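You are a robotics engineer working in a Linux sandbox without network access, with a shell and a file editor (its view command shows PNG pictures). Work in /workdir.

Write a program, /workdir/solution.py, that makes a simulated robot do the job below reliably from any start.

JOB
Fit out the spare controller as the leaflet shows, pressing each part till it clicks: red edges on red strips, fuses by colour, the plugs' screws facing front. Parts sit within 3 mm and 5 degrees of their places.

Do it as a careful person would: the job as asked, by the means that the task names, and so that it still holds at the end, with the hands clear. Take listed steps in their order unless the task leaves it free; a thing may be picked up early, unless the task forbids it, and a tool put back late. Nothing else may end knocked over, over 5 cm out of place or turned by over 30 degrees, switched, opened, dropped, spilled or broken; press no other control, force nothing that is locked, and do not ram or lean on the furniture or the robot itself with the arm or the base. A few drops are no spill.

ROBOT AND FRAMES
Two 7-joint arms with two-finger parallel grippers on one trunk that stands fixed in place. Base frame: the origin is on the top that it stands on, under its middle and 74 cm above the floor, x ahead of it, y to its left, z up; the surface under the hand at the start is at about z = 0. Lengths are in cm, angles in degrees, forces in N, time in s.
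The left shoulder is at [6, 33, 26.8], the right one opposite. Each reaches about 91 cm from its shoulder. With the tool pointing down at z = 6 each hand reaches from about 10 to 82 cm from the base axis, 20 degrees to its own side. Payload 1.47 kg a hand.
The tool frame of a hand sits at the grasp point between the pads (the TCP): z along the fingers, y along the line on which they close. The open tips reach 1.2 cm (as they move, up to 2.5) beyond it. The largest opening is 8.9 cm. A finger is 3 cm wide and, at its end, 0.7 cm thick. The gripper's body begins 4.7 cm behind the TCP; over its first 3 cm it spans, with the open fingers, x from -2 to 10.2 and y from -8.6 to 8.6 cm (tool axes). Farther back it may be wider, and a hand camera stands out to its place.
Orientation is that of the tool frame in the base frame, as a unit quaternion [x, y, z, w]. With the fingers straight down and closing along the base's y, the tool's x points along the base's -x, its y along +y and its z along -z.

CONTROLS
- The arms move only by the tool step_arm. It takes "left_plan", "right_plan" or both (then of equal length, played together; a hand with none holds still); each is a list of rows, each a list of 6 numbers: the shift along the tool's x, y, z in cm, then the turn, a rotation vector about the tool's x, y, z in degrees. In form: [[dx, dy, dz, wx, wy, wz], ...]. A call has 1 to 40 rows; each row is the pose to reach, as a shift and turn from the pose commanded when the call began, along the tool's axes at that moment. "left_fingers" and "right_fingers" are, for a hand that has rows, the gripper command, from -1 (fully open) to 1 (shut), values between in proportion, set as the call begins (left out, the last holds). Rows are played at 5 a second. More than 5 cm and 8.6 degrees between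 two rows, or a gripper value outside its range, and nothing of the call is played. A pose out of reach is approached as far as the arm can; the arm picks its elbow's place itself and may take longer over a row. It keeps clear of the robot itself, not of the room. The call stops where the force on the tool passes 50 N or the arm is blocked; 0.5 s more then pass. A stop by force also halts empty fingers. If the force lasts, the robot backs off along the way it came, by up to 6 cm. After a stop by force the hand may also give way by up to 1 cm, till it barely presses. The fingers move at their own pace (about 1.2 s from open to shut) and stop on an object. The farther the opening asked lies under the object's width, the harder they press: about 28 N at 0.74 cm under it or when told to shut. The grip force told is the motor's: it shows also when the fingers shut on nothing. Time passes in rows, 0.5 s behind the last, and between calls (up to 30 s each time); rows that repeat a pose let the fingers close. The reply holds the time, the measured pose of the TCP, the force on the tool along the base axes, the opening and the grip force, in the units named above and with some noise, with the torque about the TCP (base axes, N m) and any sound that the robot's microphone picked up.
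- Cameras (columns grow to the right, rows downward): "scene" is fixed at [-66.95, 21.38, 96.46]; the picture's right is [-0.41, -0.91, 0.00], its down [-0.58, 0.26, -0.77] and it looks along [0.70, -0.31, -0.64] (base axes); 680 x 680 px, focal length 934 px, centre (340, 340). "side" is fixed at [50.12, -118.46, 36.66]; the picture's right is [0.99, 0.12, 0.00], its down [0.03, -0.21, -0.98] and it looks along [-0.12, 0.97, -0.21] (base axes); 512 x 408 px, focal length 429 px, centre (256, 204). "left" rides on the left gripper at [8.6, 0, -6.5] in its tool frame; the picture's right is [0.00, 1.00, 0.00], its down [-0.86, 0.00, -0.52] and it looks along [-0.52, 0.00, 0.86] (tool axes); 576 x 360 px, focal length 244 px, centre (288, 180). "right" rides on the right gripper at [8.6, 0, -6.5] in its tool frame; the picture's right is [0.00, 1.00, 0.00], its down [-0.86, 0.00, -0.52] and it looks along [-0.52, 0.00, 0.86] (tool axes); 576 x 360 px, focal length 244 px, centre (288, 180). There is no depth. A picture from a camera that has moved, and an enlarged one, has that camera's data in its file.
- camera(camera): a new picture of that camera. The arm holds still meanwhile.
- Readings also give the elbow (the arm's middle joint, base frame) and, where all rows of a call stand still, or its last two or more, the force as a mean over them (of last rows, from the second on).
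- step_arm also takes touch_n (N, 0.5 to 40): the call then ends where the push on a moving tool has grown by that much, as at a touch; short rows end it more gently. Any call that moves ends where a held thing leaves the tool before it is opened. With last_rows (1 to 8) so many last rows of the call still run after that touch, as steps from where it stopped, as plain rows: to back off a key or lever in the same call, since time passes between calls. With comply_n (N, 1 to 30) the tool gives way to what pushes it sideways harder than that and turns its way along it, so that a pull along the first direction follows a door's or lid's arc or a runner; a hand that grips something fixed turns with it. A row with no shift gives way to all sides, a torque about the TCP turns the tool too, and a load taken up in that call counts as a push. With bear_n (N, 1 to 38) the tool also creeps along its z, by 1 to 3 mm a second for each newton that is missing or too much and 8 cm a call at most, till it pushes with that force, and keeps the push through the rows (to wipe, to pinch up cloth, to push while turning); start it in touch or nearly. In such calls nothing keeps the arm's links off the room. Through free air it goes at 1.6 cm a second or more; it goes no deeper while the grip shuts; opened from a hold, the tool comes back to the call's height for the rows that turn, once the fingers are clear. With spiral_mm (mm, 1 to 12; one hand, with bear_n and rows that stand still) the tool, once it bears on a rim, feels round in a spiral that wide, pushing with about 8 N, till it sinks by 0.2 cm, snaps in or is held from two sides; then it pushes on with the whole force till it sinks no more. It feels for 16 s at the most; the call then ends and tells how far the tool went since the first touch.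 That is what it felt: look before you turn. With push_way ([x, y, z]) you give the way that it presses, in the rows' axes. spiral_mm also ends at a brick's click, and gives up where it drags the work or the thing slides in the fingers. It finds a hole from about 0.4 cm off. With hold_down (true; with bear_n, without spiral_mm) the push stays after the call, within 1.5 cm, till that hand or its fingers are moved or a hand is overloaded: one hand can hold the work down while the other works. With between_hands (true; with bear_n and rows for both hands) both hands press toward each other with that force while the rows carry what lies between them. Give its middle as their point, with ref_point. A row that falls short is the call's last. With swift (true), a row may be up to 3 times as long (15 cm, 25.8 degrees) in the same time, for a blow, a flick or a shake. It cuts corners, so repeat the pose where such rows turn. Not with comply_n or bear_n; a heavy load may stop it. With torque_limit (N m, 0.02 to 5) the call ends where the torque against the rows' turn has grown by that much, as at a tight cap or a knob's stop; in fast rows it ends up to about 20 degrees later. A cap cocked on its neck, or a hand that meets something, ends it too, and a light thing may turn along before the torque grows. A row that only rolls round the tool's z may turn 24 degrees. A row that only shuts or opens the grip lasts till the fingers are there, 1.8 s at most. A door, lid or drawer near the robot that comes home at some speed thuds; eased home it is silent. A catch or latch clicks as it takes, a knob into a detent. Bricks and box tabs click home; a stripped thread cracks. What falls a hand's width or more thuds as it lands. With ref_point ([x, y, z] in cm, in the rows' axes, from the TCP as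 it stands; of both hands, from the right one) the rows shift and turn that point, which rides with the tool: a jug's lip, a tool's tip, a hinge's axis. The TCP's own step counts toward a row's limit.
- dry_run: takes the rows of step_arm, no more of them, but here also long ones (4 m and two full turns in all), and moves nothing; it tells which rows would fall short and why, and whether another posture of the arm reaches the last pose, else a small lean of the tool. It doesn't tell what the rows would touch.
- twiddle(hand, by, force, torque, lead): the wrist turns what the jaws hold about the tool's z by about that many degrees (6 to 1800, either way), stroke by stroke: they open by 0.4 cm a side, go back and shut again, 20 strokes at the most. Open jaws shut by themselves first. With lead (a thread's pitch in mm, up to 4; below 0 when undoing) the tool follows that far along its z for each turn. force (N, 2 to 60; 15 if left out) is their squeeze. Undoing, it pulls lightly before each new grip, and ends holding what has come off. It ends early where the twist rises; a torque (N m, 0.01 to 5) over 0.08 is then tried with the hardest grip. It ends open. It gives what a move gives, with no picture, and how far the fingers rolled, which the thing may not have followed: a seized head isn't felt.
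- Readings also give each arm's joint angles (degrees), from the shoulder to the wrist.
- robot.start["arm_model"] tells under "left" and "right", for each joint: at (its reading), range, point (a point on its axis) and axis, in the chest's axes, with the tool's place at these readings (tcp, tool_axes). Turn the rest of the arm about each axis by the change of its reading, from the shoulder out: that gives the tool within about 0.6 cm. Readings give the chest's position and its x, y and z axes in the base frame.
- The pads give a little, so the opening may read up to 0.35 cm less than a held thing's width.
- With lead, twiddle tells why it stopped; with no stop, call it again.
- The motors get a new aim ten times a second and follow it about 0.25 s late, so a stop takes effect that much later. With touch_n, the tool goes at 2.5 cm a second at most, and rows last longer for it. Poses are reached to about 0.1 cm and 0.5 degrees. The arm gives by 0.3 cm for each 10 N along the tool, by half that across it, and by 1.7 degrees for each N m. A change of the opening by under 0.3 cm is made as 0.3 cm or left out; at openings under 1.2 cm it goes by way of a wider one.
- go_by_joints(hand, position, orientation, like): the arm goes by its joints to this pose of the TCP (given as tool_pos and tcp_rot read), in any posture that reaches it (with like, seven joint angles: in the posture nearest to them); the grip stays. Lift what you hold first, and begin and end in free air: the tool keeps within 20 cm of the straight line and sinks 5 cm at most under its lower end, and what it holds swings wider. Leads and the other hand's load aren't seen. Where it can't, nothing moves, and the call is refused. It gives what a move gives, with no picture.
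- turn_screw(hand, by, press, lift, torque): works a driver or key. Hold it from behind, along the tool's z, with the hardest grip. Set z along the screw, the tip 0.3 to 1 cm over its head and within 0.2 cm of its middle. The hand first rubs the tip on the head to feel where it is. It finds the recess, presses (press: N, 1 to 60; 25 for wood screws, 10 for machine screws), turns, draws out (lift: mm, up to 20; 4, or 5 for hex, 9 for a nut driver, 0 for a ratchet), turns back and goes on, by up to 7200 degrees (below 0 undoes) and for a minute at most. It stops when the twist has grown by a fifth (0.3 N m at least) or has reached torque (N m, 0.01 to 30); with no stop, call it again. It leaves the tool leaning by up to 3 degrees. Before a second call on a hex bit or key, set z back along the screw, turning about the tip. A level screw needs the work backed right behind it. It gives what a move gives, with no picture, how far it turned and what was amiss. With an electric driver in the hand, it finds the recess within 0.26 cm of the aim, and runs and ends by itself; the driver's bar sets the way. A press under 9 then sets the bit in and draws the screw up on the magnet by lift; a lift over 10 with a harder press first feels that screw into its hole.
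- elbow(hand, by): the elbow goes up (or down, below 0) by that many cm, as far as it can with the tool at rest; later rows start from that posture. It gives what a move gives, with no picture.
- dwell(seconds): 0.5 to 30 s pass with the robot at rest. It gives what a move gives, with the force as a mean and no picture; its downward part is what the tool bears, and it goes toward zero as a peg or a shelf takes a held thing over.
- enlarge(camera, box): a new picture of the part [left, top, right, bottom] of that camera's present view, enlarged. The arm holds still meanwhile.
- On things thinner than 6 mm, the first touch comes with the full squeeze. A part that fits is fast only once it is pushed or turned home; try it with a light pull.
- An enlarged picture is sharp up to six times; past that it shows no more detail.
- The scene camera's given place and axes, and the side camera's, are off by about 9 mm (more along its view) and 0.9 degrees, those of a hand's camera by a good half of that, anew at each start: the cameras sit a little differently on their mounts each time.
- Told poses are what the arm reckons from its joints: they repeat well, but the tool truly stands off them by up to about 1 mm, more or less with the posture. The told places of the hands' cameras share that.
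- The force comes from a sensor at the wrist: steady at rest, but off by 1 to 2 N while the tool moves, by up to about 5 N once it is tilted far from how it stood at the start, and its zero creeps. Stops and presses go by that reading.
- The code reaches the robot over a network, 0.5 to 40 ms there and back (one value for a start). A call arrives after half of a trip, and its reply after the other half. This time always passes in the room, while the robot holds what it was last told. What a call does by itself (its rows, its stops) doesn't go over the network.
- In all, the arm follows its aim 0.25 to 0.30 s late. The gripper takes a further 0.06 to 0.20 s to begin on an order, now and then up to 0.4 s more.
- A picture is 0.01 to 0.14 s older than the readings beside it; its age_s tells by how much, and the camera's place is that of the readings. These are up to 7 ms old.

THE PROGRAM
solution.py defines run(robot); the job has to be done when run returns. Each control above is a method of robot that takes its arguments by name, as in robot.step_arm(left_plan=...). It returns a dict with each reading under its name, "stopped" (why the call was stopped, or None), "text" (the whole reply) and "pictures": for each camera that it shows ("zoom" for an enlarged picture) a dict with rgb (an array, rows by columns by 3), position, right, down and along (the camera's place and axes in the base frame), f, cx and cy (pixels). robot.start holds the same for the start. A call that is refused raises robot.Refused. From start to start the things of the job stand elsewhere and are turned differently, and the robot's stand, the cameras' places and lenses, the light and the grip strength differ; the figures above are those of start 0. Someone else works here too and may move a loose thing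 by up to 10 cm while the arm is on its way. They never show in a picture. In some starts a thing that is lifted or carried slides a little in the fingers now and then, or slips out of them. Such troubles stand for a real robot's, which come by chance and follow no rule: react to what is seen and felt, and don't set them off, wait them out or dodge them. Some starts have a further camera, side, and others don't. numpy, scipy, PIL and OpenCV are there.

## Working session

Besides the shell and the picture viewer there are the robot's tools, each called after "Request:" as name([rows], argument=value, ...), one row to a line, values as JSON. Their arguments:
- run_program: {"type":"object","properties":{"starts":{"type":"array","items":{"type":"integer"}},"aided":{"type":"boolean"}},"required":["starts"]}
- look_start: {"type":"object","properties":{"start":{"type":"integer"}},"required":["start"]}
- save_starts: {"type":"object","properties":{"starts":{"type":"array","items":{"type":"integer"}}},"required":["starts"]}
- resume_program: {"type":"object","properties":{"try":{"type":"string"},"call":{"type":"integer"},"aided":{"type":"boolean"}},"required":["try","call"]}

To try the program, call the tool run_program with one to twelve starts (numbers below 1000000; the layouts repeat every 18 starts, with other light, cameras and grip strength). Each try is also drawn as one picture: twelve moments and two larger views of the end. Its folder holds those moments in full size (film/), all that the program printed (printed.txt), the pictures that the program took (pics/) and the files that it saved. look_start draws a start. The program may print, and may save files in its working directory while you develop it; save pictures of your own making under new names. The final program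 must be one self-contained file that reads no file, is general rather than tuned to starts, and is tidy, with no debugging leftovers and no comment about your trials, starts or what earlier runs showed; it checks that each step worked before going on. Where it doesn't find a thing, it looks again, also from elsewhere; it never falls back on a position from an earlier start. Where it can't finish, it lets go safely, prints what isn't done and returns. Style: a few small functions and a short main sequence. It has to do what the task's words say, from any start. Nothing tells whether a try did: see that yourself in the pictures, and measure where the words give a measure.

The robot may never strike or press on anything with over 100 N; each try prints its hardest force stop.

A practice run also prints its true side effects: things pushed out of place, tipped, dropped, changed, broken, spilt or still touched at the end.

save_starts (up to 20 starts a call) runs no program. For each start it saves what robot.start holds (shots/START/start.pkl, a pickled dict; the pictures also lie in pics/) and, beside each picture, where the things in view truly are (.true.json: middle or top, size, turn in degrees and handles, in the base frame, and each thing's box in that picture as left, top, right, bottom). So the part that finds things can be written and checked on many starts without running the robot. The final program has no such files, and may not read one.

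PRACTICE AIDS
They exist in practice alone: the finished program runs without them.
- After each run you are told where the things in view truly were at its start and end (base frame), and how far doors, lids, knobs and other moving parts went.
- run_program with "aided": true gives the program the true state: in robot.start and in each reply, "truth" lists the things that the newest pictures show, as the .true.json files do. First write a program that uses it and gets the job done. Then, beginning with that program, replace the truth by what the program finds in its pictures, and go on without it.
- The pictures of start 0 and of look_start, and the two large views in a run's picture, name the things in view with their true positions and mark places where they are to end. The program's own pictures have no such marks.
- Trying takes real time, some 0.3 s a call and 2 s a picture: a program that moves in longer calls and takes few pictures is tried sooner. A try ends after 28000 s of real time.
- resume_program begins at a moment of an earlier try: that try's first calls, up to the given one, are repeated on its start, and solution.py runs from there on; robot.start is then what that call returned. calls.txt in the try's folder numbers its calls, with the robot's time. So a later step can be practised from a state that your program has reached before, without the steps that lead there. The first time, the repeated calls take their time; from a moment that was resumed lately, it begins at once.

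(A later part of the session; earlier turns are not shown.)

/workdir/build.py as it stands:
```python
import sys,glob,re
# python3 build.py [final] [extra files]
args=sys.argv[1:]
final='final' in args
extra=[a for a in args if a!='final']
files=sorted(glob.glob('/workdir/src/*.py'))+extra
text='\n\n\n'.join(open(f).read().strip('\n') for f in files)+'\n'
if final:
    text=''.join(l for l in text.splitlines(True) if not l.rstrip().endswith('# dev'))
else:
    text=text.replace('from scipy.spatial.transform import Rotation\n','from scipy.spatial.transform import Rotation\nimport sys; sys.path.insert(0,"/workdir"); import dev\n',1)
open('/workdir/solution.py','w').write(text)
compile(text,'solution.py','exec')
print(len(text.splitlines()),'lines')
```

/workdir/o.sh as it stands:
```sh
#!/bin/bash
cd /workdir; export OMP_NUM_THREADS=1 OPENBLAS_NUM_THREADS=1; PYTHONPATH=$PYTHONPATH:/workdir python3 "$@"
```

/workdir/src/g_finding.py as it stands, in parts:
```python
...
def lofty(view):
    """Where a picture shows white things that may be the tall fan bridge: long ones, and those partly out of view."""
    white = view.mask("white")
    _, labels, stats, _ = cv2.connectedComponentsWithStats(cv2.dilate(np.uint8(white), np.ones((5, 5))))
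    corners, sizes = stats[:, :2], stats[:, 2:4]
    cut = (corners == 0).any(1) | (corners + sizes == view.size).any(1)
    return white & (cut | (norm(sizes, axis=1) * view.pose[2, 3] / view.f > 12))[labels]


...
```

View /tmp/m.png

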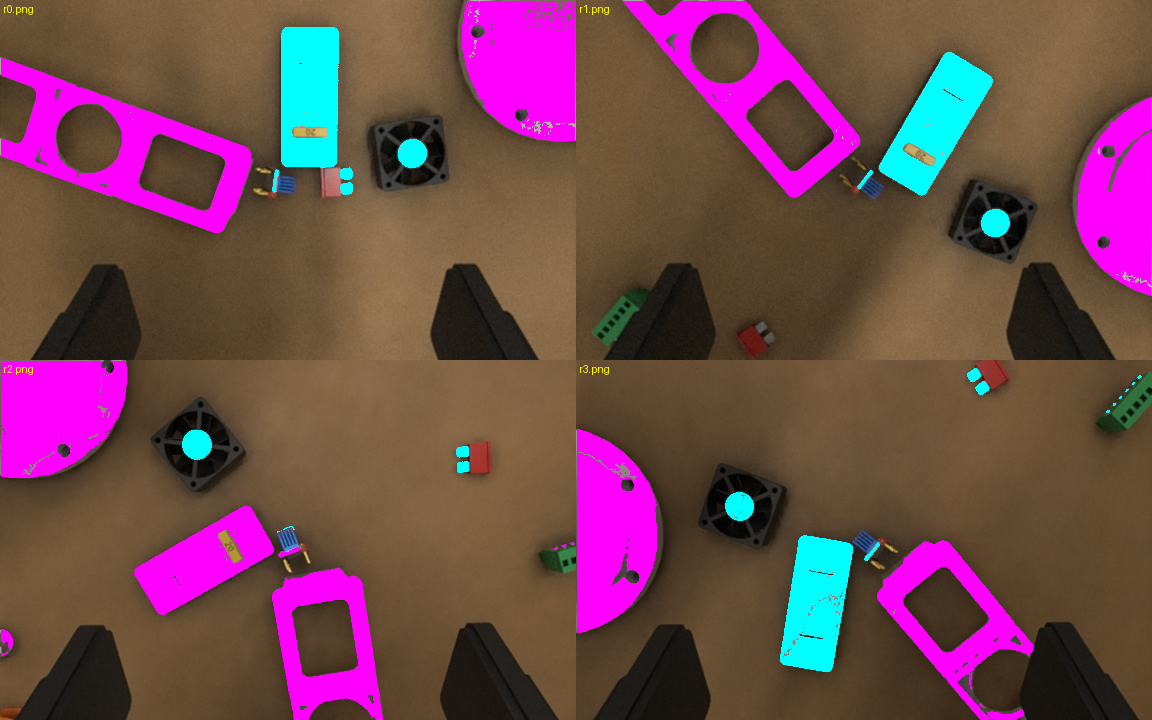

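```bash
cd /workdir; sed -i 's/(norm(sizes, axis=1) \* view.pose\[2, 3\]/(sizes.max(1) * view.pose[2, 3]/' src/g_finding.py; ./o.sh t12.py | head -13 | cut -c1-150; rm -rf /tmp/src_066; cp -r src /tmp/src_066; python3 build.py
```

```text
0.6109380722045898 [ 24.261 -24.409   1.266  76.048 -86.871 -65.415]
[0.0, 0.0, 0.0, 0.0, 0.0, 0.4, 0.4, 0.0, 0.0, 0.0, 0.0, 0.0]
0
5102 [(np.float64(3.5), 'left', np.float64(1.56), 0), (np.float64(3.7), 'left', np.float64(1.56), 0), (np.float64(4.0), 'left', np.float64(1.56), 0), 
[0.0, 0.0, 0.0, 0.0, 0.0, 0.3, 0.3, 0.0, 0.0, 0.0, 0.0, 0.0]
0
5102 [(np.float64(3.5), 'left', np.float64(1.56), 0), (np.float64(3.6), 'left', np.float64(1.56), 0), (np.float64(3.8), 'left', np.float64(1.56), 0), 
[0.0, 0.0, 0.0, 0.0, 0.0, 0.6, 0.4, 0.3, 0.0, 0.0, 0.0, 0.0]
0
5102 [(np.float64(5.1), 'left', np.float64(1.56), 13), (np.float64(5.1), 'left', np.float64(1.56), 13), (np.float64(5.2), 'left', np.float64(1.56), 13
[0.0, 0.0, 0.0, 0.0, 0.0, 0.4, 0.4, 0.3, 0.0, 0.0, 0.0, 0.0]
0
5102 [(np.float64(3.7), 'left', np.float64(1.56), 0), (np.float64(3.8), 'left', np.float64(1.56), 0), (np.float64(3.9), 'left', np.float64(1.56), 0), 
1796 lines
```

Request:
run_program(starts=[87,94,95,96,97,98,99,100])

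```text
start 87: the program ran to its end; ended at 2193 s after 1152 calls; force stops 0; side effects: none; picture: runs/066_start87/film.png
truly, at the start (base frame, cm): stepper driver middle [6.3, 8.2, 0.7], turned 130.0 degrees; stepper driver middle [25.9, 25.2, 0.7], turned 23.0 degrees; stepper driver middle [27.4, 6.8, 0.7], turned 36.0 degrees; stepper driver middle [29.9, 0.8, 0.7], turned 53.0 degrees; stepper driver middle [28.1, 17.5, 0.7], turned -69.0 degrees; processor board middle [28.3, 40.5, 0.7], turned -94.0 degrees; relay middle [38.2, 41.0, 0.9], turned 64.0 degrees; red fuse middle [20.8, -23.6, 0.2], turned -100.0 degrees; yellow fuse middle [21.2, -27.2, 1.4], turned -91.0 degrees; small terminal plug middle [10.1, -12.5, 1.1], turned -65.0 degrees; medium terminal plug middle [29.6, -5.1, 1.1], turned -107.0 degrees; large terminal plug middle [31.8, -9.8, 1.1], turned -102.0 degrees; fan bridge middle [33.0, -26.9, 2.2], turned -20.0 degrees; fan middle [15.2, -26.0, 0.8], turned -171.0 degrees; controller leaflet middle [50.5, 9.6, 13.3], turned -89.0 degrees; fuse holder middle [21.2, -29.2, 0.6], turned -91.0 degrees
truly, at the end (base frame, cm): stepper driver middle [19.3, 4.2, 2.6], turned -91.0 degrees; stepper driver middle [19.3, 1.4, 2.6], turned -90.0 degrees; stepper driver middle [19.3, 9.8, 2.6], turned -91.0 degrees; stepper driver middle [19.3, 7.0, 2.6], turned -91.0 degrees; stepper driver middle [19.3, 12.6, 2.6], turned -90.0 degrees; processor board middle [14.5, 12.4, 2.1], turned -91.0 degrees; relay middle [14.5, 6.2, 3.0], turned 90.0 degrees; red fuse middle [14.5, 2.4, 2.4], turned -90.0 degrees; yellow fuse middle [14.5, -0.4, 2.4], turned -90.0 degrees; small terminal plug middle [23.5, 12.6,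 2.4], turned -90.0 degrees; medium terminal plug middle [23.5, 7.8, 2.4], turned -90.0 degrees; large terminal plug middle [23.5, 2.0, 2.4], turned -90.0 degrees; fan bridge middle [19.3, 7.0, 3.4], turned 90.0 degrees; fan middle [19.3, 7.0, 5.8], turned -90.0 degrees; fuse holder middle [21.2, -29.2, 0.6], turned -91.0 degrees; controller leaflet middle [50.5, 9.6, 13.3], turned -89.0 degrees
stepper driver 4: no hand can get at the stepper driver 4

start 94: the program ran to its end; ended at 2239 s after 1219 calls; force stops 0; side effects: none; picture: runs/066_start94/film.png
truly, at the start (base frame, cm): stepper driver middle [46.0, -17.2, 0.7], turned -6.0 degrees; stepper driver middle [22.1, -28.4, 0.7], turned 136.0 degrees; stepper driver middle [31.3, 22.8, 0.7], turned -65.0 degrees; stepper driver middle [34.7, -4.1, 0.7], turned -78.0 degrees; stepper driver middle [6.7, -20.4, 0.7], turned 134.0 degrees; processor board middle [40.7, -9.8, 0.7], turned 159.0 degrees; relay middle [14.0, 0.4, 0.9], turned -118.0 degrees; red fuse middle [50.4, -48.2, 0.2], turned -42.0 degrees; yellow fuse middle [47.2, -26.3, 0.2], turned 135.0 degrees; small terminal plug middle [45.1, -24.8, 1.1], turned -60.0 degrees; medium terminal plug middle [40.0, -29.4, 0.7], turned 29.0 degrees; large terminal plug middle [51.5, -22.9, 0.7], turned 54.0 degrees; fan bridge middle [38.8, -40.8, 2.2], turned -65.0 degrees; fan middle [66.2, -28.0, 0.8], turned 65.0 degrees; controller leaflet middle [49.0, 3.0, 13.3], turned -43.0 degrees; fuse holder middle [53.0, -38.2, 0.6], turned -45.0 degrees
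truly, at the end (base frame, cm): stepper driver middle [31.9, -18.7, 2.6], turned -45.0 degrees; stepper driver middle [26.0, -12.8, 2.6], turned -45.0 degrees; stepper driver middle [33.9, -20.7, 2.6], turned -45.0 degrees; stepper driver middle [27.9, -14.8, 2.6], turned -45.0 degrees; stepper driver middle [29.9, -16.7, 2.7], turned -44.0 degrees; processor board middle [22.7, -16.3, 2.1], turned -45.0 degrees; relay middle [27.1, -20.7, 3.0], turned -44.0 degrees; red fuse middle [29.8, -23.4, 2.4], turned 135.0 degrees; yellow fuse middle [31.8, -25.4, 2.4], turned 135.0 degrees; small terminal plug middle [28.9, -9.8, 2.4], turned -45.0 degrees; medium terminal plug middle [32.3, -13.2, 2.4], turned -45.0 degrees; large terminal plug middle [36.4, -17.3, 2.4], turned -45.0 degrees; fan bridge middle [29.9, -16.7, 3.4], turned -45.0 degrees; fan middle [29.9, -16.7, 5.8], turned 45.0 degrees
yellow fuse: the yellow fuse slipped out of the fingers
6-pole plug: the hands find no way to pass the 6-pole plug

start 95: the program ran to its end; ended at 1772 s after 966 calls; force stops 0; side effects: none; picture: runs/066_start95/film.png
truly, at the start (base frame, cm): stepper driver middle [30.3, 8.8, 0.7], turned 111.0 degrees; stepper driver middle [30.4, 1.4, 0.7], turned -35.0 degrees; stepper driver middle [24.7, 25.7, 0.7], turned 80.0 degrees; stepper driver middle [46.5, 18.0, 0.7], turned -19.0 degrees; stepper driver middle [27.3, 19.7, 0.7], turned 171.0 degrees; processor board middle [39.5, 28.7, 0.7], turned -144.0 degrees; relay middle [32.4, 13.9, 0.9], turned -31.0 degrees; red fuse middle [29.7, -46.1, 1.4], turned -79.0 degrees; yellow fuse middle [28.9, -42.1, 1.4], turned -79.0 degrees; small terminal plug middle [17.5, -28.4, 1.1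], turned -98.0 degrees; medium terminal plug middle [17.2, -14.3, 1.1], turned -73.0 degrees; large terminal plug middle [32.9, -27.9, 1.1], turned -99.0 degrees; fan bridge middle [52.3, -42.4, 2.2], turned 133.0 degrees; fan middle [36.7, -51.2, 0.8], turned 121.0 degrees; belt idler middle [29.2, -63.5, 0.6], turned -90.0 degrees; spacer middle [28.8, -68.9, 0.5], turned -90.0 degrees
truly, at the end (base frame, cm): stepper driver middle [29.3, -13.0, 2.6], turned -90.0 degrees; stepper driver middle [29.3, -7.4, 2.6], turned -91.0 degrees; stepper driver middle [29.3, -18.6, 2.6], turned -90.0 degrees; stepper driver middle [29.3, -10.2, 2.6], turned -90.0 degrees; stepper driver middle [29.3, -15.8, 2.6], turned -89.0 degrees; processor board middle [24.5, -7.6, 2.1], turned -89.0 degrees; relay middle [24.5, -13.8, 3.0], turned 91.0 degrees; red fuse middle [24.5, -17.6, 2.4], turned -90.0 degrees; yellow fuse middle [24.5, -20.4, 2.4], turned -90.0 degrees; small terminal plug middle [33.5, -7.4, 2.4], turned -90.0 degrees; medium terminal plug middle [33.5, -12.2, 2.4], turned -90.0 degrees; large terminal plug middle [33.5, -18.0, 2.4], turned -90.0 degrees; fan bridge middle [29.3, -13.0, 3.4], turned -90.0 degrees; fan middle [29.3, -13.0, 5.8], turned 180.0 degrees; whale rib middle [19.5, 46.7, 5.1], turned 0.0 degrees; fuse holder middle [29.3, -44.1, 0.6], turned -79.0 degrees
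stepper driver 3: the stepper driver 3 is no longer where it was

start 96: the program ran to its end; ended at 2147 s after 1181 calls; force stops 2, the hardest at 55 N; side effects: none; picture: runs/066_start96/film.png
truly, at the start (base frame, cm): stepper driver middle [18.6, -13.4, 0.7], turned -145.0 degrees; stepper driver middle [3.9, 15.9, 0.7], turned -121.0 degrees; stepper driver middle [16.8, -0.9, 0.7], turned -7.0 degrees; stepper driver middle [34.8, -31.4, 0.7], turned 175.0 degrees; stepper driver middle [50.4, -15.4, 0.7], turned -155.0 degrees; processor board middle [6.0, 6.4, 0.7], turned -153.0 degrees; relay middle [24.7, 18.3, 0.9], turned -135.0 degrees; red fuse middle [46.8, -48.2, 1.4], turned -75.0 degrees; yellow fuse middle [47.2, -30.1, 0.2], turned -19.0 degrees; small terminal plug middle [50.5, -28.2, 1.1], turned -72.0 degrees; medium terminal plug middle [44.3, -25.1, 1.1], turned -10.0 degrees; large terminal plug middle [42.8, -34.8, 1.1], turned -55.0 degrees; fan bridge middle [67.6, -16.9, 2.2], turned -131.0 degrees; fan middle [63.0, -38.7, 0.8], turned 84.0 degrees; controller leaflet middle [51.2, 4.7, 13.3], turned -42.0 degrees; fuse holder middle [46.2, -46.3, 0.6], turned -75.0 degrees
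truly, at the end (base frame, cm): stepper driver middle [33.9, -20.7, 2.6], turned -45.0 degrees; stepper driver middle [31.9, -18.7, 2.6], turned -45.0 degrees; stepper driver middle [25.9, -12.8, 2.6], turned -45.0 degrees; stepper driver middle [27.9, -14.8, 2.6], turned -45.0 degrees; stepper driver middle [29.9, -16.7, 2.6], turned -45.0 degrees; processor board middle [22.7, -16.3, 2.1], turned -46.0 degrees; relay middle [27.1, -20.7, 3.0], turned -44.0 degrees; red fuse middle [29.8, -23.4, 2.4], turned -44.0 degrees; yellow fuse middle [31.7, -25.4, 2.4], turned 135.0 degrees; small terminal plug middle [28.9, -9.8, 2.4], turned -44.0 degrees; medium terminal plug middle [32.3, -13.2, 2.4], turned -46.0 degrees; large terminal plug middle [36.4, -17.3, 2.4], turned -45.0 degrees; fan bridge middle [29.9, -16.7, 3.4], turned -45.0 degrees; fan middle [29.9, -16.7, 5.8], turned 136.0 degrees
stepper driver 1: the stepper driver 1 is no longer where it was

start 97: the program ran to its end; ended at 2075 s after 1187 calls; force stops 0; side effects: none; picture: runs/066_start97/film.png
truly, at the start (base frame, cm): stepper driver middle [21.7, 25.0, 0.7], turned 123.0 degrees; stepper driver middle [26.7, -2.5, 0.7], turned 117.0 degrees; stepper driver middle [8.3, 21.6, 0.7], turned -66.0 degrees; stepper driver middle [8.5, 8.9, 0.7], turned 144.0 degrees; stepper driver middle [28.3, -22.0, 0.7], turned -167.0 degrees; processor board middle [24.9, 29.7, 0.7], turned 178.0 degrees; relay middle [31.6, 10.5, 0.9], turned -124.0 degrees; red fuse middle [19.8, -39.8, 0.2], turned -82.0 degrees; yellow fuse middle [20.7, -32.1, 1.4], turned -113.0 degrees; small terminal plug middle [27.8, -12.3, 1.1], turned -105.0 degrees; medium terminal plug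 middle [21.9, -19.3, 0.7], turned 62.0 degrees; large terminal plug middle [13.4, -18.2, 1.1], turned -73.0 degrees; fan bridge middle [42.4, -35.3, 2.2], turned 174.0 degrees; fan middle [30.8, -47.0, 0.8], turned -136.0 degrees; controller leaflet middle [49.0, -2.8, 13.3], turned -92.0 degrees; fuse holder middle [19.9, -33.9, 0.6], turned -113.0 degrees
truly, at the end (base frame, cm): stepper driver middle [19.3, -8.6, 2.6], turned -90.0 degrees; stepper driver middle [19.3, -5.9, 2.7], turned -90.0 degrees; stepper driver middle [19.3, -0.2, 2.6], turned -91.0 degrees; stepper driver middle [19.3, -3.0, 2.6], turned -90.0 degrees; stepper driver middle [19.3, 2.6, 2.6], turned -89.0 degrees; processor board middle [14.5, 2.4, 2.1], turned -91.0 degrees; relay middle [14.5, -3.8, 3.0], turned 91.0 degrees; red fuse middle [14.5, -7.6, 2.4], turned -90.0 degrees; yellow fuse middle [14.5, -10.4, 2.4], turned -89.0 degrees; small terminal plug middle [23.5, 2.6, 2.4], turned -89.0 degrees; medium terminal plug middle [23.5, -2.2, 2.4], turned -90.0 degrees; large terminal plug middle [23.5, -8.0, 2.4], turned -90.0 degrees; fan bridge middle [19.3, -3.0, 3.4], turned -90.0 degrees; fan middle [19.3, -3.0, 5.8], turned 0.0 degrees; fuse holder middle [19.9, -33.9, 0.6], turned -113.0 degrees; controller leaflet middle [49.0, -2.8, 13.3], turned -92.0 degrees
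stepper driver 2: the fingers missed the stepper driver 2

start 98: the program ran to its end; ended at 1749 s after 1002 calls; force stops 0; side effects: none; picture: runs/066_start98/film.png
truly, at the start (base frame, cm): stepper driver middle [31.0, 14.4, 0.7], turned -90.0 degrees; stepper driver middle [31.7, 5.8, 0.7], turned -146.0 degrees; stepper driver middle [41.3, -7.4, 0.7], turned -157.0 degrees; stepper driver middle [42.2, 16.6, 0.7], turned -115.0 degrees; stepper driver middle [42.9, 28.6, 0.7], turned -49.0 degrees; processor board middle [38.5, 4.7, 0.7], turned 4.0 degrees; relay middle [34.2, 21.1, 0.9], turned -105.0 degrees; red fuse middle [18.8, -49.4, 0.2], turned 16.0 degrees; yellow fuse middle [42.1, -31.8, 0.2], turned 78.0 degrees; small terminal plug middle [34.5, -28.9, 1.1], turned -101.0 degrees; medium terminal plug middle [39.4, -25.4, 1.1], turned -116.0 degrees; large terminal plug middle [42.2, -14.8, 0.7], turned -107.0 degrees; fan bridge middle [28.1, -18.0, 2.2], turned 174.0 degrees; fan middle [14.3, -24.1, 0.8], turned 20.0 degrees; controller leaflet middle [57.4, -13.0, 13.3], turned -90.0 degrees; fuse holder middle [30.5, -44.5, 0.6], turned -90.0 degrees
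truly, at the end (base frame, cm): stepper driver middle [29.3, -13.0, 2.6], turned -90.0 degrees; stepper driver middle [29.3, -10.2, 2.6], turned -90.0 degrees; stepper driver middle [29.3, -7.4, 2.6], turned -90.0 degrees; stepper driver middle [29.3, -15.8, 2.6], turned -90.0 degrees; stepper driver middle [29.3, -18.6, 2.6], turned -90.0 degrees; processor board middle [24.5, -7.6, 2.1], turned -90.0 degrees; relay middle [24.4, -13.8, 3.0], turned 91.0 degrees; red fuse middle [24.5, -17.6, 2.4], turned 90.0 degrees; yellow fuse middle [24.5, -20.4, 2.4], turned 90.0 degrees; small terminal plug middle [33.5, -7.4, 2.4], turned -90.0 degrees; medium terminal plug middle [33.5, -12.2, 2.4], turned -91.0 degrees; large terminal plug middle [33.5, -18.0, 2.4], turned -90.0 degrees; fan bridge middle [29.3, -13.0, 3.4], turned -90.0 degrees; fan middle [29.3, -13.0, 5.8], turned 0.0 degrees; whale rib middle [19.5, 46.7, 5.1], turned 0.0 degrees; fuse holder middle [30.5, -44.5, 0.6], turned -90.0 degrees

start 99: the program ran to its end; ended at 2028 s after 1100 calls; force stops 0; side effects: none; picture: runs/066_start99/film.png
truly, at the start (base frame, cm): stepper driver middle [24.0, 27.7, 0.7], turned 140.0 degrees; stepper driver middle [19.8, -8.4, 0.7], turned 150.0 degrees; stepper driver middle [32.6, 3.3, 0.7], turned 109.0 degrees; stepper driver middle [37.4, 5.8, 0.7], turned -81.0 degrees; stepper driver middle [16.2, 3.5, 0.7], turned -169.0 degrees; processor board middle [41.0, 12.5, 0.7], turned 17.0 degrees; relay middle [41.2, 0.3, 0.9], turned -106.0 degrees; red fuse middle [43.3, -57.9, 0.2], turned -128.0 degrees; yellow fuse middle [23.6, -32.0, 1.4], turned -116.0 degrees; small terminal plug middle [32.6, -37.6, 1.1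], turned -94.0 degrees; medium terminal plug middle [18.8, -16.9, 1.1], turned -77.0 degrees; large terminal plug middle [38.8, -25.7, 0.7], turned -121.0 degrees; fan bridge middle [39.8, -40.4, 2.2], turned 99.0 degrees; fan middle [14.7, -41.2, 0.8], turned -33.0 degrees; controller leaflet middle [58.0, -19.0, 13.3], turned -97.0 degrees; fuse holder middle [22.8, -33.8, 0.6], turned -116.0 degrees
truly, at the end (base frame, cm): stepper driver middle [29.3, -15.8, 2.6], turned -90.0 degrees; stepper driver middle [29.3, -13.0, 2.6], turned -90.0 degrees; stepper driver middle [29.3, -7.4, 2.6], turned -90.0 degrees; stepper driver middle [29.3, -10.2, 2.6], turned -90.0 degrees; stepper driver middle [29.3, -18.6, 2.6], turned -90.0 degrees; processor board middle [24.5, -7.6, 2.1], turned -90.0 degrees; relay middle [24.5, -13.8, 3.1], turned 91.0 degrees; red fuse middle [24.5, -17.6, 2.4], turned 89.0 degrees; yellow fuse middle [24.5, -20.4, 2.4], turned -90.0 degrees; small terminal plug middle [33.5, -7.4, 2.4], turned -90.0 degrees; medium terminal plug middle [33.5, -12.2, 2.4], turned -91.0 degrees; large terminal plug middle [33.5, -18.0, 2.4], turned -90.0 degrees; fan bridge middle [29.3, -13.0, 3.4], turned 90.0 degrees; fan middle [29.3, -13.0, 5.8], turned 0.0 degrees; fuse holder middle [22.8, -33.8, 0.6], turned -116.0 degrees; whale rib middle [19.5, 46.7, 5.1], turned 0.0 degrees
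stepper driver 4: the stepper driver 4 slipped out of the fingers

start 100: the program ran to its end; ended at 2201 s after 1229 calls; force stops 0; side effects: none; picture: runs/066_start100/film.png
truly, at the start (base frame, cm): stepper driver middle [24.8, 20.3, 0.7], turned 163.0 degrees; stepper driver middle [35.1, 7.1, 0.7], turned 3.0 degrees; stepper driver middle [41.8, -16.3, 0.7], turned 178.0 degrees; stepper driver middle [9.7, -0.4, 0.7], turned 94.0 degrees; stepper driver middle [39.8, -9.8, 0.7], turned 107.0 degrees; processor board middle [44.4, 15.0, 0.7], turned 11.0 degrees; relay middle [44.5, 0.6, 0.9], turned 172.0 degrees; red fuse middle [37.6, -38.9, 0.2], turned -26.0 degrees; yellow fuse middle [20.9, -27.0, 0.2], turned -6.0 degrees; small terminal plug middle [37.1, -31.7, 1.1], turned -61.0 degrees; medium terminal plug middle [30.7, -28.0, 0.7], turned -46.0 degrees; large terminal plug middle [43.0, -27.7, 0.7], turned -135.0 degrees; fan bridge middle [47.9, -42.7, 2.2], turned 180.0 degrees; fan middle [14.9, -39.2, 0.8], turned 29.0 degrees; spacer middle [23.8, -69.5, 0.5], turned -90.0 degrees; spacer middle [28.8, -68.9, 0.5], turned -90.0 degrees
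truly, at the end (base frame, cm): stepper driver middle [29.3, -15.8, 2.6], turned -90.0 degrees; stepper driver middle [29.3, -13.0, 2.6], turned -90.0 degrees; stepper driver middle [29.3, -18.6, 2.6], turned -90.0 degrees; stepper driver middle [29.3, -10.2, 2.6], turned -90.0 degrees; stepper driver middle [29.3, -7.4, 2.6], turned -90.0 degrees; processor board middle [24.5, -7.6, 2.1], turned -90.0 degrees; relay middle [24.5, -13.8, 3.0], turned 91.0 degrees; red fuse middle [24.5, -17.6, 2.4], turned 90.0 degrees; yellow fuse middle [24.5, -20.4, 2.4], turned -91.0 degrees; small terminal plug middle [33.5, -7.4, 2.4], turned -89.0 degrees; medium terminal plug middle [33.5, -12.2, 2.4], turned -90.0 degrees; large terminal plug middle [33.5, -18.0, 2.4], turned -90.0 degrees; fan bridge middle [29.3, -13.0, 3.4], turned -90.0 degrees; fan middle [29.3, -13.0, 5.8], turned 90.0 degrees; whale rib middle [19.5, 46.7, 5.1], turned 0.0 degrees; fuse holder middle [30.5, -44.5, 0.6], turned -90.0 degrees
stepper driver 1: the fingers missed the stepper driver 1
6-pole plug: the 6-pole plug slipped out of the fingers
```

```bash
cd /workdir; for d in runs/066_*; do echo $d $(grep -h -e 'hardest press' -e leant $d/dbg.txt | head -1 | cut -c1-200) $(grep -c FLIP $d/dbg.txt) $(grep NEAR $d/dbg.txt | awk '{print $5":"$6}' | sort -t: -k2 -n | head -3); done; grep -B9 -A4 BUMP runs/066_start96/dbg.txt | cut -c1-260; grep -B14 -A3 'no way to pass' runs/066_start94/dbg.txt | grep -v guess | cut -c1-200; sed -n '/===== stepper driver 4/,/FITTED/p' runs/066_start87/dbg.txt | grep -v -e guess -e '^track' -e '^  bear' -e '\[o' -e facing | cut -c1-200
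```

```text
runs/066_start100 0 11:-0.1 10:2.2 10:2.3
runs/066_start87 0 11:2.0
runs/066_start94 0 11:1.9
runs/066_start95 0
runs/066_start96 0
runs/066_start97 0 10:1.9 10:2.0 10:2.3
runs/066_start98 0
runs/066_start99 0
  guess stepper driver 4 [  3.9  15.9   2.3 179.4 -11.3  -0.9] share 0.14 alike -0.47 of 7.27
  guess stepper driver 4 [   3.8   15.6    0.     0.9    0.2 -170.6] share 0.16 alike -0.67 of 7.10
  guess stepper driver 4 [   4.8   14.7    1.  -117.4   44.5   90.6] share 0.07 alike -1.12 of 7.38
  guess stepper driver 4 [   4.9   14.6    1.   -29.8 -101.4  -22.8] share 0.07 alike -1.00 of 7.24
inspect right [ 3.5 15.3  1. ] stepper driver 4 quality 0.52 t=604 False
ways ['5.6 r low 1.4']
ways ['3.6 l loose 1.4', '3.6 l loose 1.4', '3.7 l loose 1.4', '3.7 l loose 1.4']
hover left [-0.01 -0.03 -0.06 -0.02 -0.33  0.09] share 0.79 tilt 0
   ~ step_arm #395 t=652.0 ["stopped in row 13 (left hand): the arm was blocked (arm near the robot's body); the commanded pose i"]
   BUMP {'touch_n': 2} [('left_tool_pos', [3.95, 15.89, 2.67]), ('left_wrist_force', [-0.9, -0.7, 0.1]), ('left_joint angles', [25.0, -1.2, 70.1, 158.4, -176.5, -22.6, 150.2]), ('right_tool_pos', [27.04, -27.34, 39.25]), ('right_wrist_force', [0.2, -0.5, -0.3]
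   ELBOW left #395 elbow 10.3 tool 2.3 gap 18.6 [  25.    -1.2   70.1  158.4 -176.5  -22.6  150.2]
table at 0.2000585760560334
grasp 2.04 2.0300000000000002 27.6 [-0.9 -0.5  0.4]
   ELBOW left #399 elbow 3.2 tool 1.0 gap 19.3 [  25.5   -7.4   64.5  159.  -164.2  -25.7  133.8]
--
  bear 20 0 {} [-0.    0.79  1.3 ] [ 0.  -0.4 21. ] t=2028
  bear 24 0 {} [-0.    0.8   1.29] [ 1.  -1.4 24.8] t=2030
  bear 2 0 {} [-0.02  0.76  1.35] [4.  0.4 1.8] t=2032
track [[0.0, 0.01, 0.22, -0.06, -0.01, -0.03], [-0.03, 0.05, -0.06, 0.01, -0.01, -0.05], [0.03, 0.05, 0.03, 0.06, -0.0, 0.04]] [0.542 0.724 0.645 0.772]
   [o059]
seated [-0.   -0.01  0.05 -0.06  0.01  0.03] proud 0.06 False
  bear 15 0 {} [-0.02  1.35  7.87] [ 2.6  3.2 13.4] t=2046
  bear 22 0 {} [-0.03  1.98  7.5 ] [ 6.   4.3 17.1] t=2049
   ~ step_arm #1114 t=2050.6 ['heard: snap', 'stopped in row 6 (right hand): the force on the tool passed its limit at 50 N (the readings are from']
   BUMP {'bear_n': 28, 'push_way': [0.0, 0.0, 1.0], 'comply_n': 1} [('left_tool_pos', [31.68, -3.7, 16.27]), ('left_wrist_force', [-1.3, 0.5, 0.7]), ('left_joint angles', [48.7, -7.1, 1.0, 141.5, 32.9, 34.4, 104.1]), ('right_tool_pos', [30.74, -15.77, 6.21]), 
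  bear 28 0 {} [-0.06  2.04  6.21] [0.4 0.5 4.2] t=2051
  bear 28 0 {} [-0.05  2.07  6.05] [-0.6  1.9 27.5] t=2053
  bear 2 0 {} [-0.04  2.    6.34] [ 2.7 -1.   4.4] t=2055
   ~ step_arm #1117 t=2056.4 ['stopped in row 3 (right hand): the force on the tool passed its limit at 55 N (the readings are from']
   BUMP {} [('left_tool_pos', [31.68, -3.7, 16.27]), ('left_wrist_force', [-1.4, 0.4, 0.7]), ('left_joint angles', [48.7, -7.1, 1.0, 141.5, 32.9, 34.4, 104.1]), ('right_tool_pos', [30.81, -15.78, 7.39]), ('right_wrist_force', [2.2, -0.7, 7.1]), ('right_joint a
track [[0.01, 0.01, 0.07, -0.22, -0.04, 0.14], [-0.04, 0.03, -0.04, 0.05, 0.02, -0.05], [0.03, 0.04, 0.02, 0.06, -0.01, 0.04]] [0.618 0.68  0.556 0.793]
   [o060]
seated [ 0.01 -0.01 -0.07 -0.22  0.04 -0.14] proud -0.05 True
FITTED fan bridge True t=2059
inspect right [ 51.5 -22.8   1. ] 6-pole plug quality 0.87 t=1825 False
ways ['2.6 r low 1.4', '3.2 r low 1.4', '3.5 r low 1.4', '4.3 l low 1.4']
hover right [-0.02 -0.03  0.06 -0.27 -0.23 -0.04] share 0.63 tilt 1
grasp 3.05 3.048 27.3 [-0.2  0.1  1.2]
   CARRY right [ 51. -22.  10.] [42. -6. 17.] top 17 now [42. -6. 17.] dq 155
   CARRY right [42. -6. 17.] [34.  0. 13.] top 17 now [34.  0. 13.] dq 37
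REFUSED right [  40.6   -6.1    2.8  148.9   75.6   28.5 -144. ] [  13.597   -3.382   24.09   157.45    37.355  -25.75  -101.828]
   CARRY right [34.  0. 13.] [43. -9. 12.] top 13 now [43. -9. 12.] dq 27
   CARRY right [43. -9. 12.] [ 49. -13.  18.] top 18 now [ 49. -13.  18.] dq 27
   CARRY right [ 49. -13.  18.] [44. -9. 34.] top 34 now [44. -9. 34.] dq 54
   CARRY right [44. -9. 34.] [21.  7. 12.] top 34 now [21.  7. 12.] dq 45
TROUBLE 6-pole plug the hands find no way to pass the 6-pole plug t=1879
   CARRY right [21.  7. 12.] [22. 23. 21.] top 21 now [22. 23. 21.] dq 56
   CARRY right [22. 23. 21.] [21.  2. 10.] top 21 now [21.  2. 10.] dq 50
put down [21.  3.  0.] 0 48
===== stepper driver 4 t=486.4 cpu 129
inspect right [5.8 8.6 1. ] stepper driver 4 quality 0.68 t=503 False
ways []
ways ['6.3 l loose 1.4', '6.3 l loose 1.4']
ways ['5.8 r loose 1.4', '5.8 r loose 1.4', '6.2 l loose 1.4', '6.3 l loose 1.4']
inspect right [11.4  6.9  1. ] fan quality 0.01 t=560 False
inspect right [12.6 14.9  1. ] fan bridge quality 0.02 t=575 False
inspect right [11.4  6.9  1. ] processor board quality 0.14 t=589 False
inspect left [-2.3  5.3  1. ] fan bridge quality 0.09 t=622 False
inspect right [12.3 11.9  1. ] fan bridge quality 0.00 t=642 False
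TROUBLE stepper driver 4 no hand can get at the stepper driver 4 t=642
strays [] []
inspect right [5.8 8.6 1. ] stepper driver 4 quality 0.70 t=668 False
ways []
ways ['6.8 l loose 1.4', '7.1 l loose 1.4', '7.2 l loose 1.4']
ways ['5.9 r loose 1.4', '6.1 r loose 1.4', '6.4 r loose 1.4', '6.7 r loose 1.4']
hover left [-0.    0.04  0.03 -0.29  0.73 -0.91] share 0.74 tilt 13
   ELBOW left #407 elbow 5.1 tool 2.7 gap 17.5 [   6.2  -19.9   72.8  162.5 -125.   -19.7  140. ]
table at 0.010874966696056365
grasp 2.05 2.1675184108868524 27.6 [-0.9 -1.1  1.3]
   ELBOW left #412 elbow 9.4 tool 6.2 gap 23.2 [  20.9  -40.3   54.5  160.9 -131.6  -42.8  147.1]
   CARRY left [ 5. 11. 10.] [21. 10. 20.] top 20 now [21. 10. 20.] dq 40
REFUSED left [ -15.1  -59.3   32.4  165.9 -115.1  -57.3  107.6] [ 28.777 -22.6    17.066 144.19  -66.758  -5.55  108.493]
   CARRY left [21. 10. 20.] [28. -2. 31.] top 31 now [28. -2. 31.] dq 26
REFUSED left [  8.4 -40.5  23.9 154.6 -92.1 -30.2 109.1] [ 28.777 -22.6    17.066 144.19  -66.758  -5.55  108.493]
   CARRY left [28. -2. 31.] [31. -6. 34.] top 34 now [31. -6. 34.] dq 13
   CARRY left [31. -6. 34.] [34. -9. 34.] top 34 now [34. -9. 33.] dq 11
   CARRY left [34. -9. 33.] [ 34. -13.  24.] top 33 now [ 34. -13.  24.] dq 26
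   CARRY left [ 34. -13.  24.] [ 23. -12.  10.] top 24 now [ 23. -13.  10.] dq 27
put down [ 24. -12.   0.] 0 41
strays [] []
inspect left [ 23.5 -12.4   1. ] stepper driver 4 quality 0.66 t=778 False
ways ['2.1 l low 1.4', '2.8 l low 1.4', '4.0 r low 1.4', '4.1 l low 1.4']
hover left [-0.   -0.01 -0.    0.28  0.15  0.03] share 0.74 tilt 15
grasp 2.05 2.03 27.4 [ 0.3 -0.3 -0.4]
   CARRY left [ 23. -13.  10.] [ 31. -22.  18.] top 18 now [ 31. -22.  18.] dq 59
   CARRY left [ 31. -22.  18.] [40. -9. 14.] top 18 now [40. -9. 14.] dq 43
take 1.27 1.3 [-0.1 -0.5 -0.1] [ 0.4 -0.2 -0.9] [-0.   0.  -0.2  0.   0.   0. ]
   CARRY right [ 40. -13.  17.] [19.  4. 11.] top 17 now [19.  4. 11.] dq 69
watch True hidden 0.16 own 0.25 bearing 125
lined [-0.02 -0.01  0.72  0.04  0.22  0.19] rim 0.58 seat [2.8  0.8  1.47]
   ~ step_arm #477 t=862.6 ['heard: snap']
seated [-0.05  0.02  0.02  0.44  2.41 -0.35] proud 0.06 True
FITTED stepper driver 4 True t=871
```

```bash
cd /workdir && ls && wc -l src/*.py && cat src/i_fitting.py
```

```text
__pycache__
ba.py
brief.sh
build.py
cal005.npy
cal005b.npy
calchk.py
ck.py
dev.py
drops.py
ed.py
eng.py
exp
grasp_stats.py
kin.py
lib.py
mfit.py
mfit2.py
mfit3.py
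mont.py
o.sh
off.py
ortho.py
pf.py
pics
plan.py
rec.py
rec2.py
runs
shots
show.sh
solution.py
src
start0
summ.py
summ2.py
t.py
t1.py
t10.py
t11.py
t12.py
t2.py
t3.py
t4.py
t5.py
t6.py
t7.py
t8.py
t9.py
truths.py
v
why.py
  123 src/a_geometry.py
   93 src/b_models.py
   77 src/b_parts.py
  283 src/c_arm.py
  267 src/d_vision.py
   71 src/e_cell.py
  142 src/f_survey.py
  179 src/g_finding.py
  350 src/h_handling.py
  192 src/i_fitting.py
 1777 total
# ---------------------------------------------------------------- fitting a part

ROCKING = [[0, 0, 0, *1.6 * turn("z", 60 * k)[:3, 0]] for k in range(24)] + STILL * 4      # walks tight pins in


def focus(part, seat):
    """The point that the cameras look at while a part goes in."""
    return carry(seat, part.model.middle * [1, 1, 0] + [0, 0, part.depth + .45])


def watch(arm, seat):
    """Brings the other hand's camera to where it sees the held part's foot over the seat. Returns the arms that see it."""
    part, hover = arm.part, shift(0, 0, arm.part.depth + .45) @ seat
    foot = carry(hover, part.model.corners[part.model.corners[:, 2] < part.depth + .1])
    screens = [(model, hover @ inv(arm.held)) for model in (PALM, finger_model(arm.opening))] + arm.cell.assembly()
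    sides = heading(arm.pose[:3, 0]) + np.array([0, 30, -30, 55, -55, 125, -125, 150, -150])
    arm.other.fingers(FULL_OPENING)
    watching = arm.other.aim(focus(part, seat), 28, (35, 42), sides, (0, 90, 180, 270), lambda camera: 6 * hidden(screens, camera, foot))
    dev.P('watch', watching, 'hidden %.2f' % (hidden(screens, arm.other.pose @ CAMERA, foot)), 'own %.2f' % (hidden(screens, hover @ inv(arm.held) @ CAMERA, foot)), 'bearing %.0f' % ((heading((arm.other.pose @ CAMERA)[:3, 2]) - sides[0] + 180) % 360 - 180))  # dev
    return [arm, arm.other] if watching else [arm]


def bear(arm, force, rows=STILL * 7, **options):
    """Pushes straight down, giving way to the sides unless told otherwise."""
    arm.step(rows, bear_n=force, push_way=(-arm.pose[2, :3]).tolist(), **options or dict(comply_n=1))
    dev.P('  bear', force, int(rows is ROCKING), options, untwist(inv(arm.cell.board) @ arm.pose @ (arm.held if arm.part else np.eye(4)))[:3].round(2), arm.read('wrist_force'), 't=%.0f' % arm.cell.state['time'])  # dev


def press(arm, forces):
    """Pushes harder and harder till the part clicks, then once more."""
    for force in forces:
        bear(arm, force)
        if arm.cell.clicked:
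            bear(arm, force)
            break


def seat_views(eyes, part, seat):
    return [eye.picture(focus(part, seat), 3 + norm(part.model.size)) for eye in eyes]


def work_in(arm, rim, spiral):
    """Pushes the held part in from the tool's pose `rim`; rocks it if it is tight, and feels round if it stays up. True if it is in."""
    def sunk(depth):
        return arm.cell.clicked or arm.pose[2, 3] < rim[2, 3] - depth

    bear(arm, 5)
    bear(arm, 15)
    for force in (13, 15, 17):
        if force == 15 and not sunk(.2):
            bear(arm, 11, spiral_mm=spiral)
        if not sunk(arm.part.depth - .2):
            bear(arm, force, ROCKING, comply_n=2)
        if not arm.cell.clicked and norm((arm.pose - rim)[:2, 3]) > .3 + spiral / 10:
            return False        # it has slid off its socket
    return sunk(.2)


def enter(arm, eyes, seat):
    """Lines the held part up over its seat and works it in. Raises Trouble if it stays on the rim."""
    part = arm.part
    rim = shift(0, 0, part.depth) @ seat
    for spiral in (2, 3, 4):
        for _ in range(2):
            arm.move(shift(0, 0, .45) @ rim @ inv(arm.held))
            track(arm, seat_views(eyes, part, seat), at_controller=True)
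        dev.checkpoint(arm.cell, part, 'hover')  # dev
        tool = rim @ inv(arm.held)
        arm.line_up(shift(0, 0, .2) @ tool)
        dev.P('lined', untwist(inv(seat) @ arm.pose @ arm.held).round(2), 'rim', part.depth, 'seat', untwist(inv(arm.cell.board) @ seat)[:3])  # dev
        if work_in(arm, tool, spiral):
            return
        arm.rise(1)
    raise Trouble(f"the {part.name} doesn't go into its socket")


def press_on_top(arm, part, pose):
    """Presses with the finger tips on the part; on a long part they stand apart, to keep it level."""
    tool = shift(*carry(pose, part.pad)) @ turn("z", heading(arm.pose[:3, 1]) - 90) @ DOWN @ shift(0, 0, -tip_length(part.span))
    arm.fingers(part.span)
    arm.line_up(shift(0, 0, 1.2) @ tool)
    arm.move(shift(0, 0, -.5) @ tool, pace=.2, touch_n=3)
    press(arm, (22,) if arm.cell.clicked else (15, 22, 28, 33, 38))
    bear(arm, 2)
    arm.rise(5)
    arm.fingers(FULL_OPENING / 2 + 1)


def drive_home(arm, eyes, part, seat):
    """Looks at a part that the hand has left in its socket, and presses it till it has clicked and sits flush."""
    for tries_left in (3, 2, 1, 0):
        pose = measure(arm, part, shift(0, 0, .3 * part.depth * (not arm.cell.clicked)) @ seat, [.05, .05, .2, 5, 5, 1], seat_views(eyes, part, seat), True)
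        if pose is None:
            break
        proud = (carry(pose, part.model.corners) - carry(seat, part.model.corners))[:, 2]
        dev.P('seated', untwist(inv(seat) @ pose).round(2), 'proud %.2f' % proud.max(), arm.cell.clicked)  # dev
        if arm.cell.clicked and proud.max() < .17 or proud.min() > part.depth - .1 or not tries_left:
            break
        press_on_top(arm, part, pose)
    dev.P('FITTED', part.name, arm.cell.clicked, 't=%.0f' % arm.cell.state['time'])  # dev
    part.fitted = arm.cell.clicked
    if not part.fitted:
        part.left_at = pose
        raise Trouble(f"the {part.name} didn't click")


def fit_part(arm):
    """Takes the held part to its seat and presses it till it clicks."""
    cell, part = arm.cell, arm.part
    goal = next((goal for _, goal, posture in fitting_ways(arm, part, arm.held) if arm.go(posture)), None)
    if goal is None:
        raise Trouble(f"the hand finds no way to the seat of the {part.name}")
    seat, cell.clicked = goal @ arm.held, False
    track(arm, [arm.picture(carry(arm.pose @ arm.held, part.model.middle), 3 + norm(part.model.size))])
    arm.approach(shift(0, 0, part.depth + 1.5) @ seat @ inv(arm.held))
    eyes = watch(arm, seat)
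    enter(arm, eyes, seat)
    press(arm, (15,) if cell.clicked else part.pushes)
    bear(arm, 2)
    arm.part = None
    arm.fingers(arm.opening + 1)
    arm.rise(5)
    drive_home(arm, eyes, part, seat)


# ---------------------------------------------------------------- the job

def clear_hands(cell):
    """Gets the hands out of a step that failed, and sets down what they hold."""
    for arm in sorted(cell.arms, key=lambda arm: arm.part is not None):
        if not arm.part:
            arm.fingers(min(arm.opening + 1, FULL_OPENING))
        if arm.pose[2, 3] < LIFT + 3 and tilt(arm.pose) < 50:
            arm.rise()
        elif not arm.part and arm.other.part and norm((arm.pose - arm.other.pose)[:3, 3]) < 12:
            arm.move(arm.target @ shift(0, 0, -5))
        if arm.part:
            put_down(arm)


def uncover(cell, bridge):
    """Moves the fan bridge away if it stands astride the controller or right beside it."""
    pose, cluttered = locate(cell, bridge)
    gap = CONTROLLER.hull.distance(carry(inv(cell.board) @ pose, bridge.model.skin(1)) * [1, 1, 0]).min()
    if gap < 1 and not relocate(cell, bridge, pose, cluttered):
        raise Trouble("no hand can get at the fan bridge")


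def install(cell, part):
    fit_part(pick(cell, part))


def persist(step, cell, part):
    """Does a step with a part; starts it over after a mishap."""
    for cell.setbacks in range(15):
        try:
            if cell.setbacks:
                clear_hands(cell)
            else:
                take_reference(cell)
            return step(cell, part)
        except (Trouble, cell.robot.Refused) as trouble:
            print(f"{part.name}: {trouble}")
            dev.P('TROUBLE', part.name, trouble, 't=%.0f' % cell.state['time'])  # dev
    raise Trouble(f"the {part.name} could not be handled")


def leave(cell):
    """Sets down what the hands still hold, and takes them clear of the work."""
    for cell.setbacks in range(4):
        try:
            clear_hands(cell)
            for arm in cell.arms:
                arm.park()
            return
        except Trouble as trouble:
            print(f"While leaving: {trouble}")


def run(robot):
    cell = Cell(robot)
    try:
        survey(cell)
        persist(uncover, cell, next(part for part in cell.parts if part.name == "fan bridge"))
        for part in cell.parts:
            dev.checkpoint(cell, part)  # dev
            persist(install, cell, part)
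    except Trouble as trouble:
        print(f"Stopped: {trouble}. Not fitted:", ", ".join(part.name for part in cell.parts if not part.fitted))
    finally:  # dev
        dev.save(board=cell.board)  # dev
    leave(cell)
```

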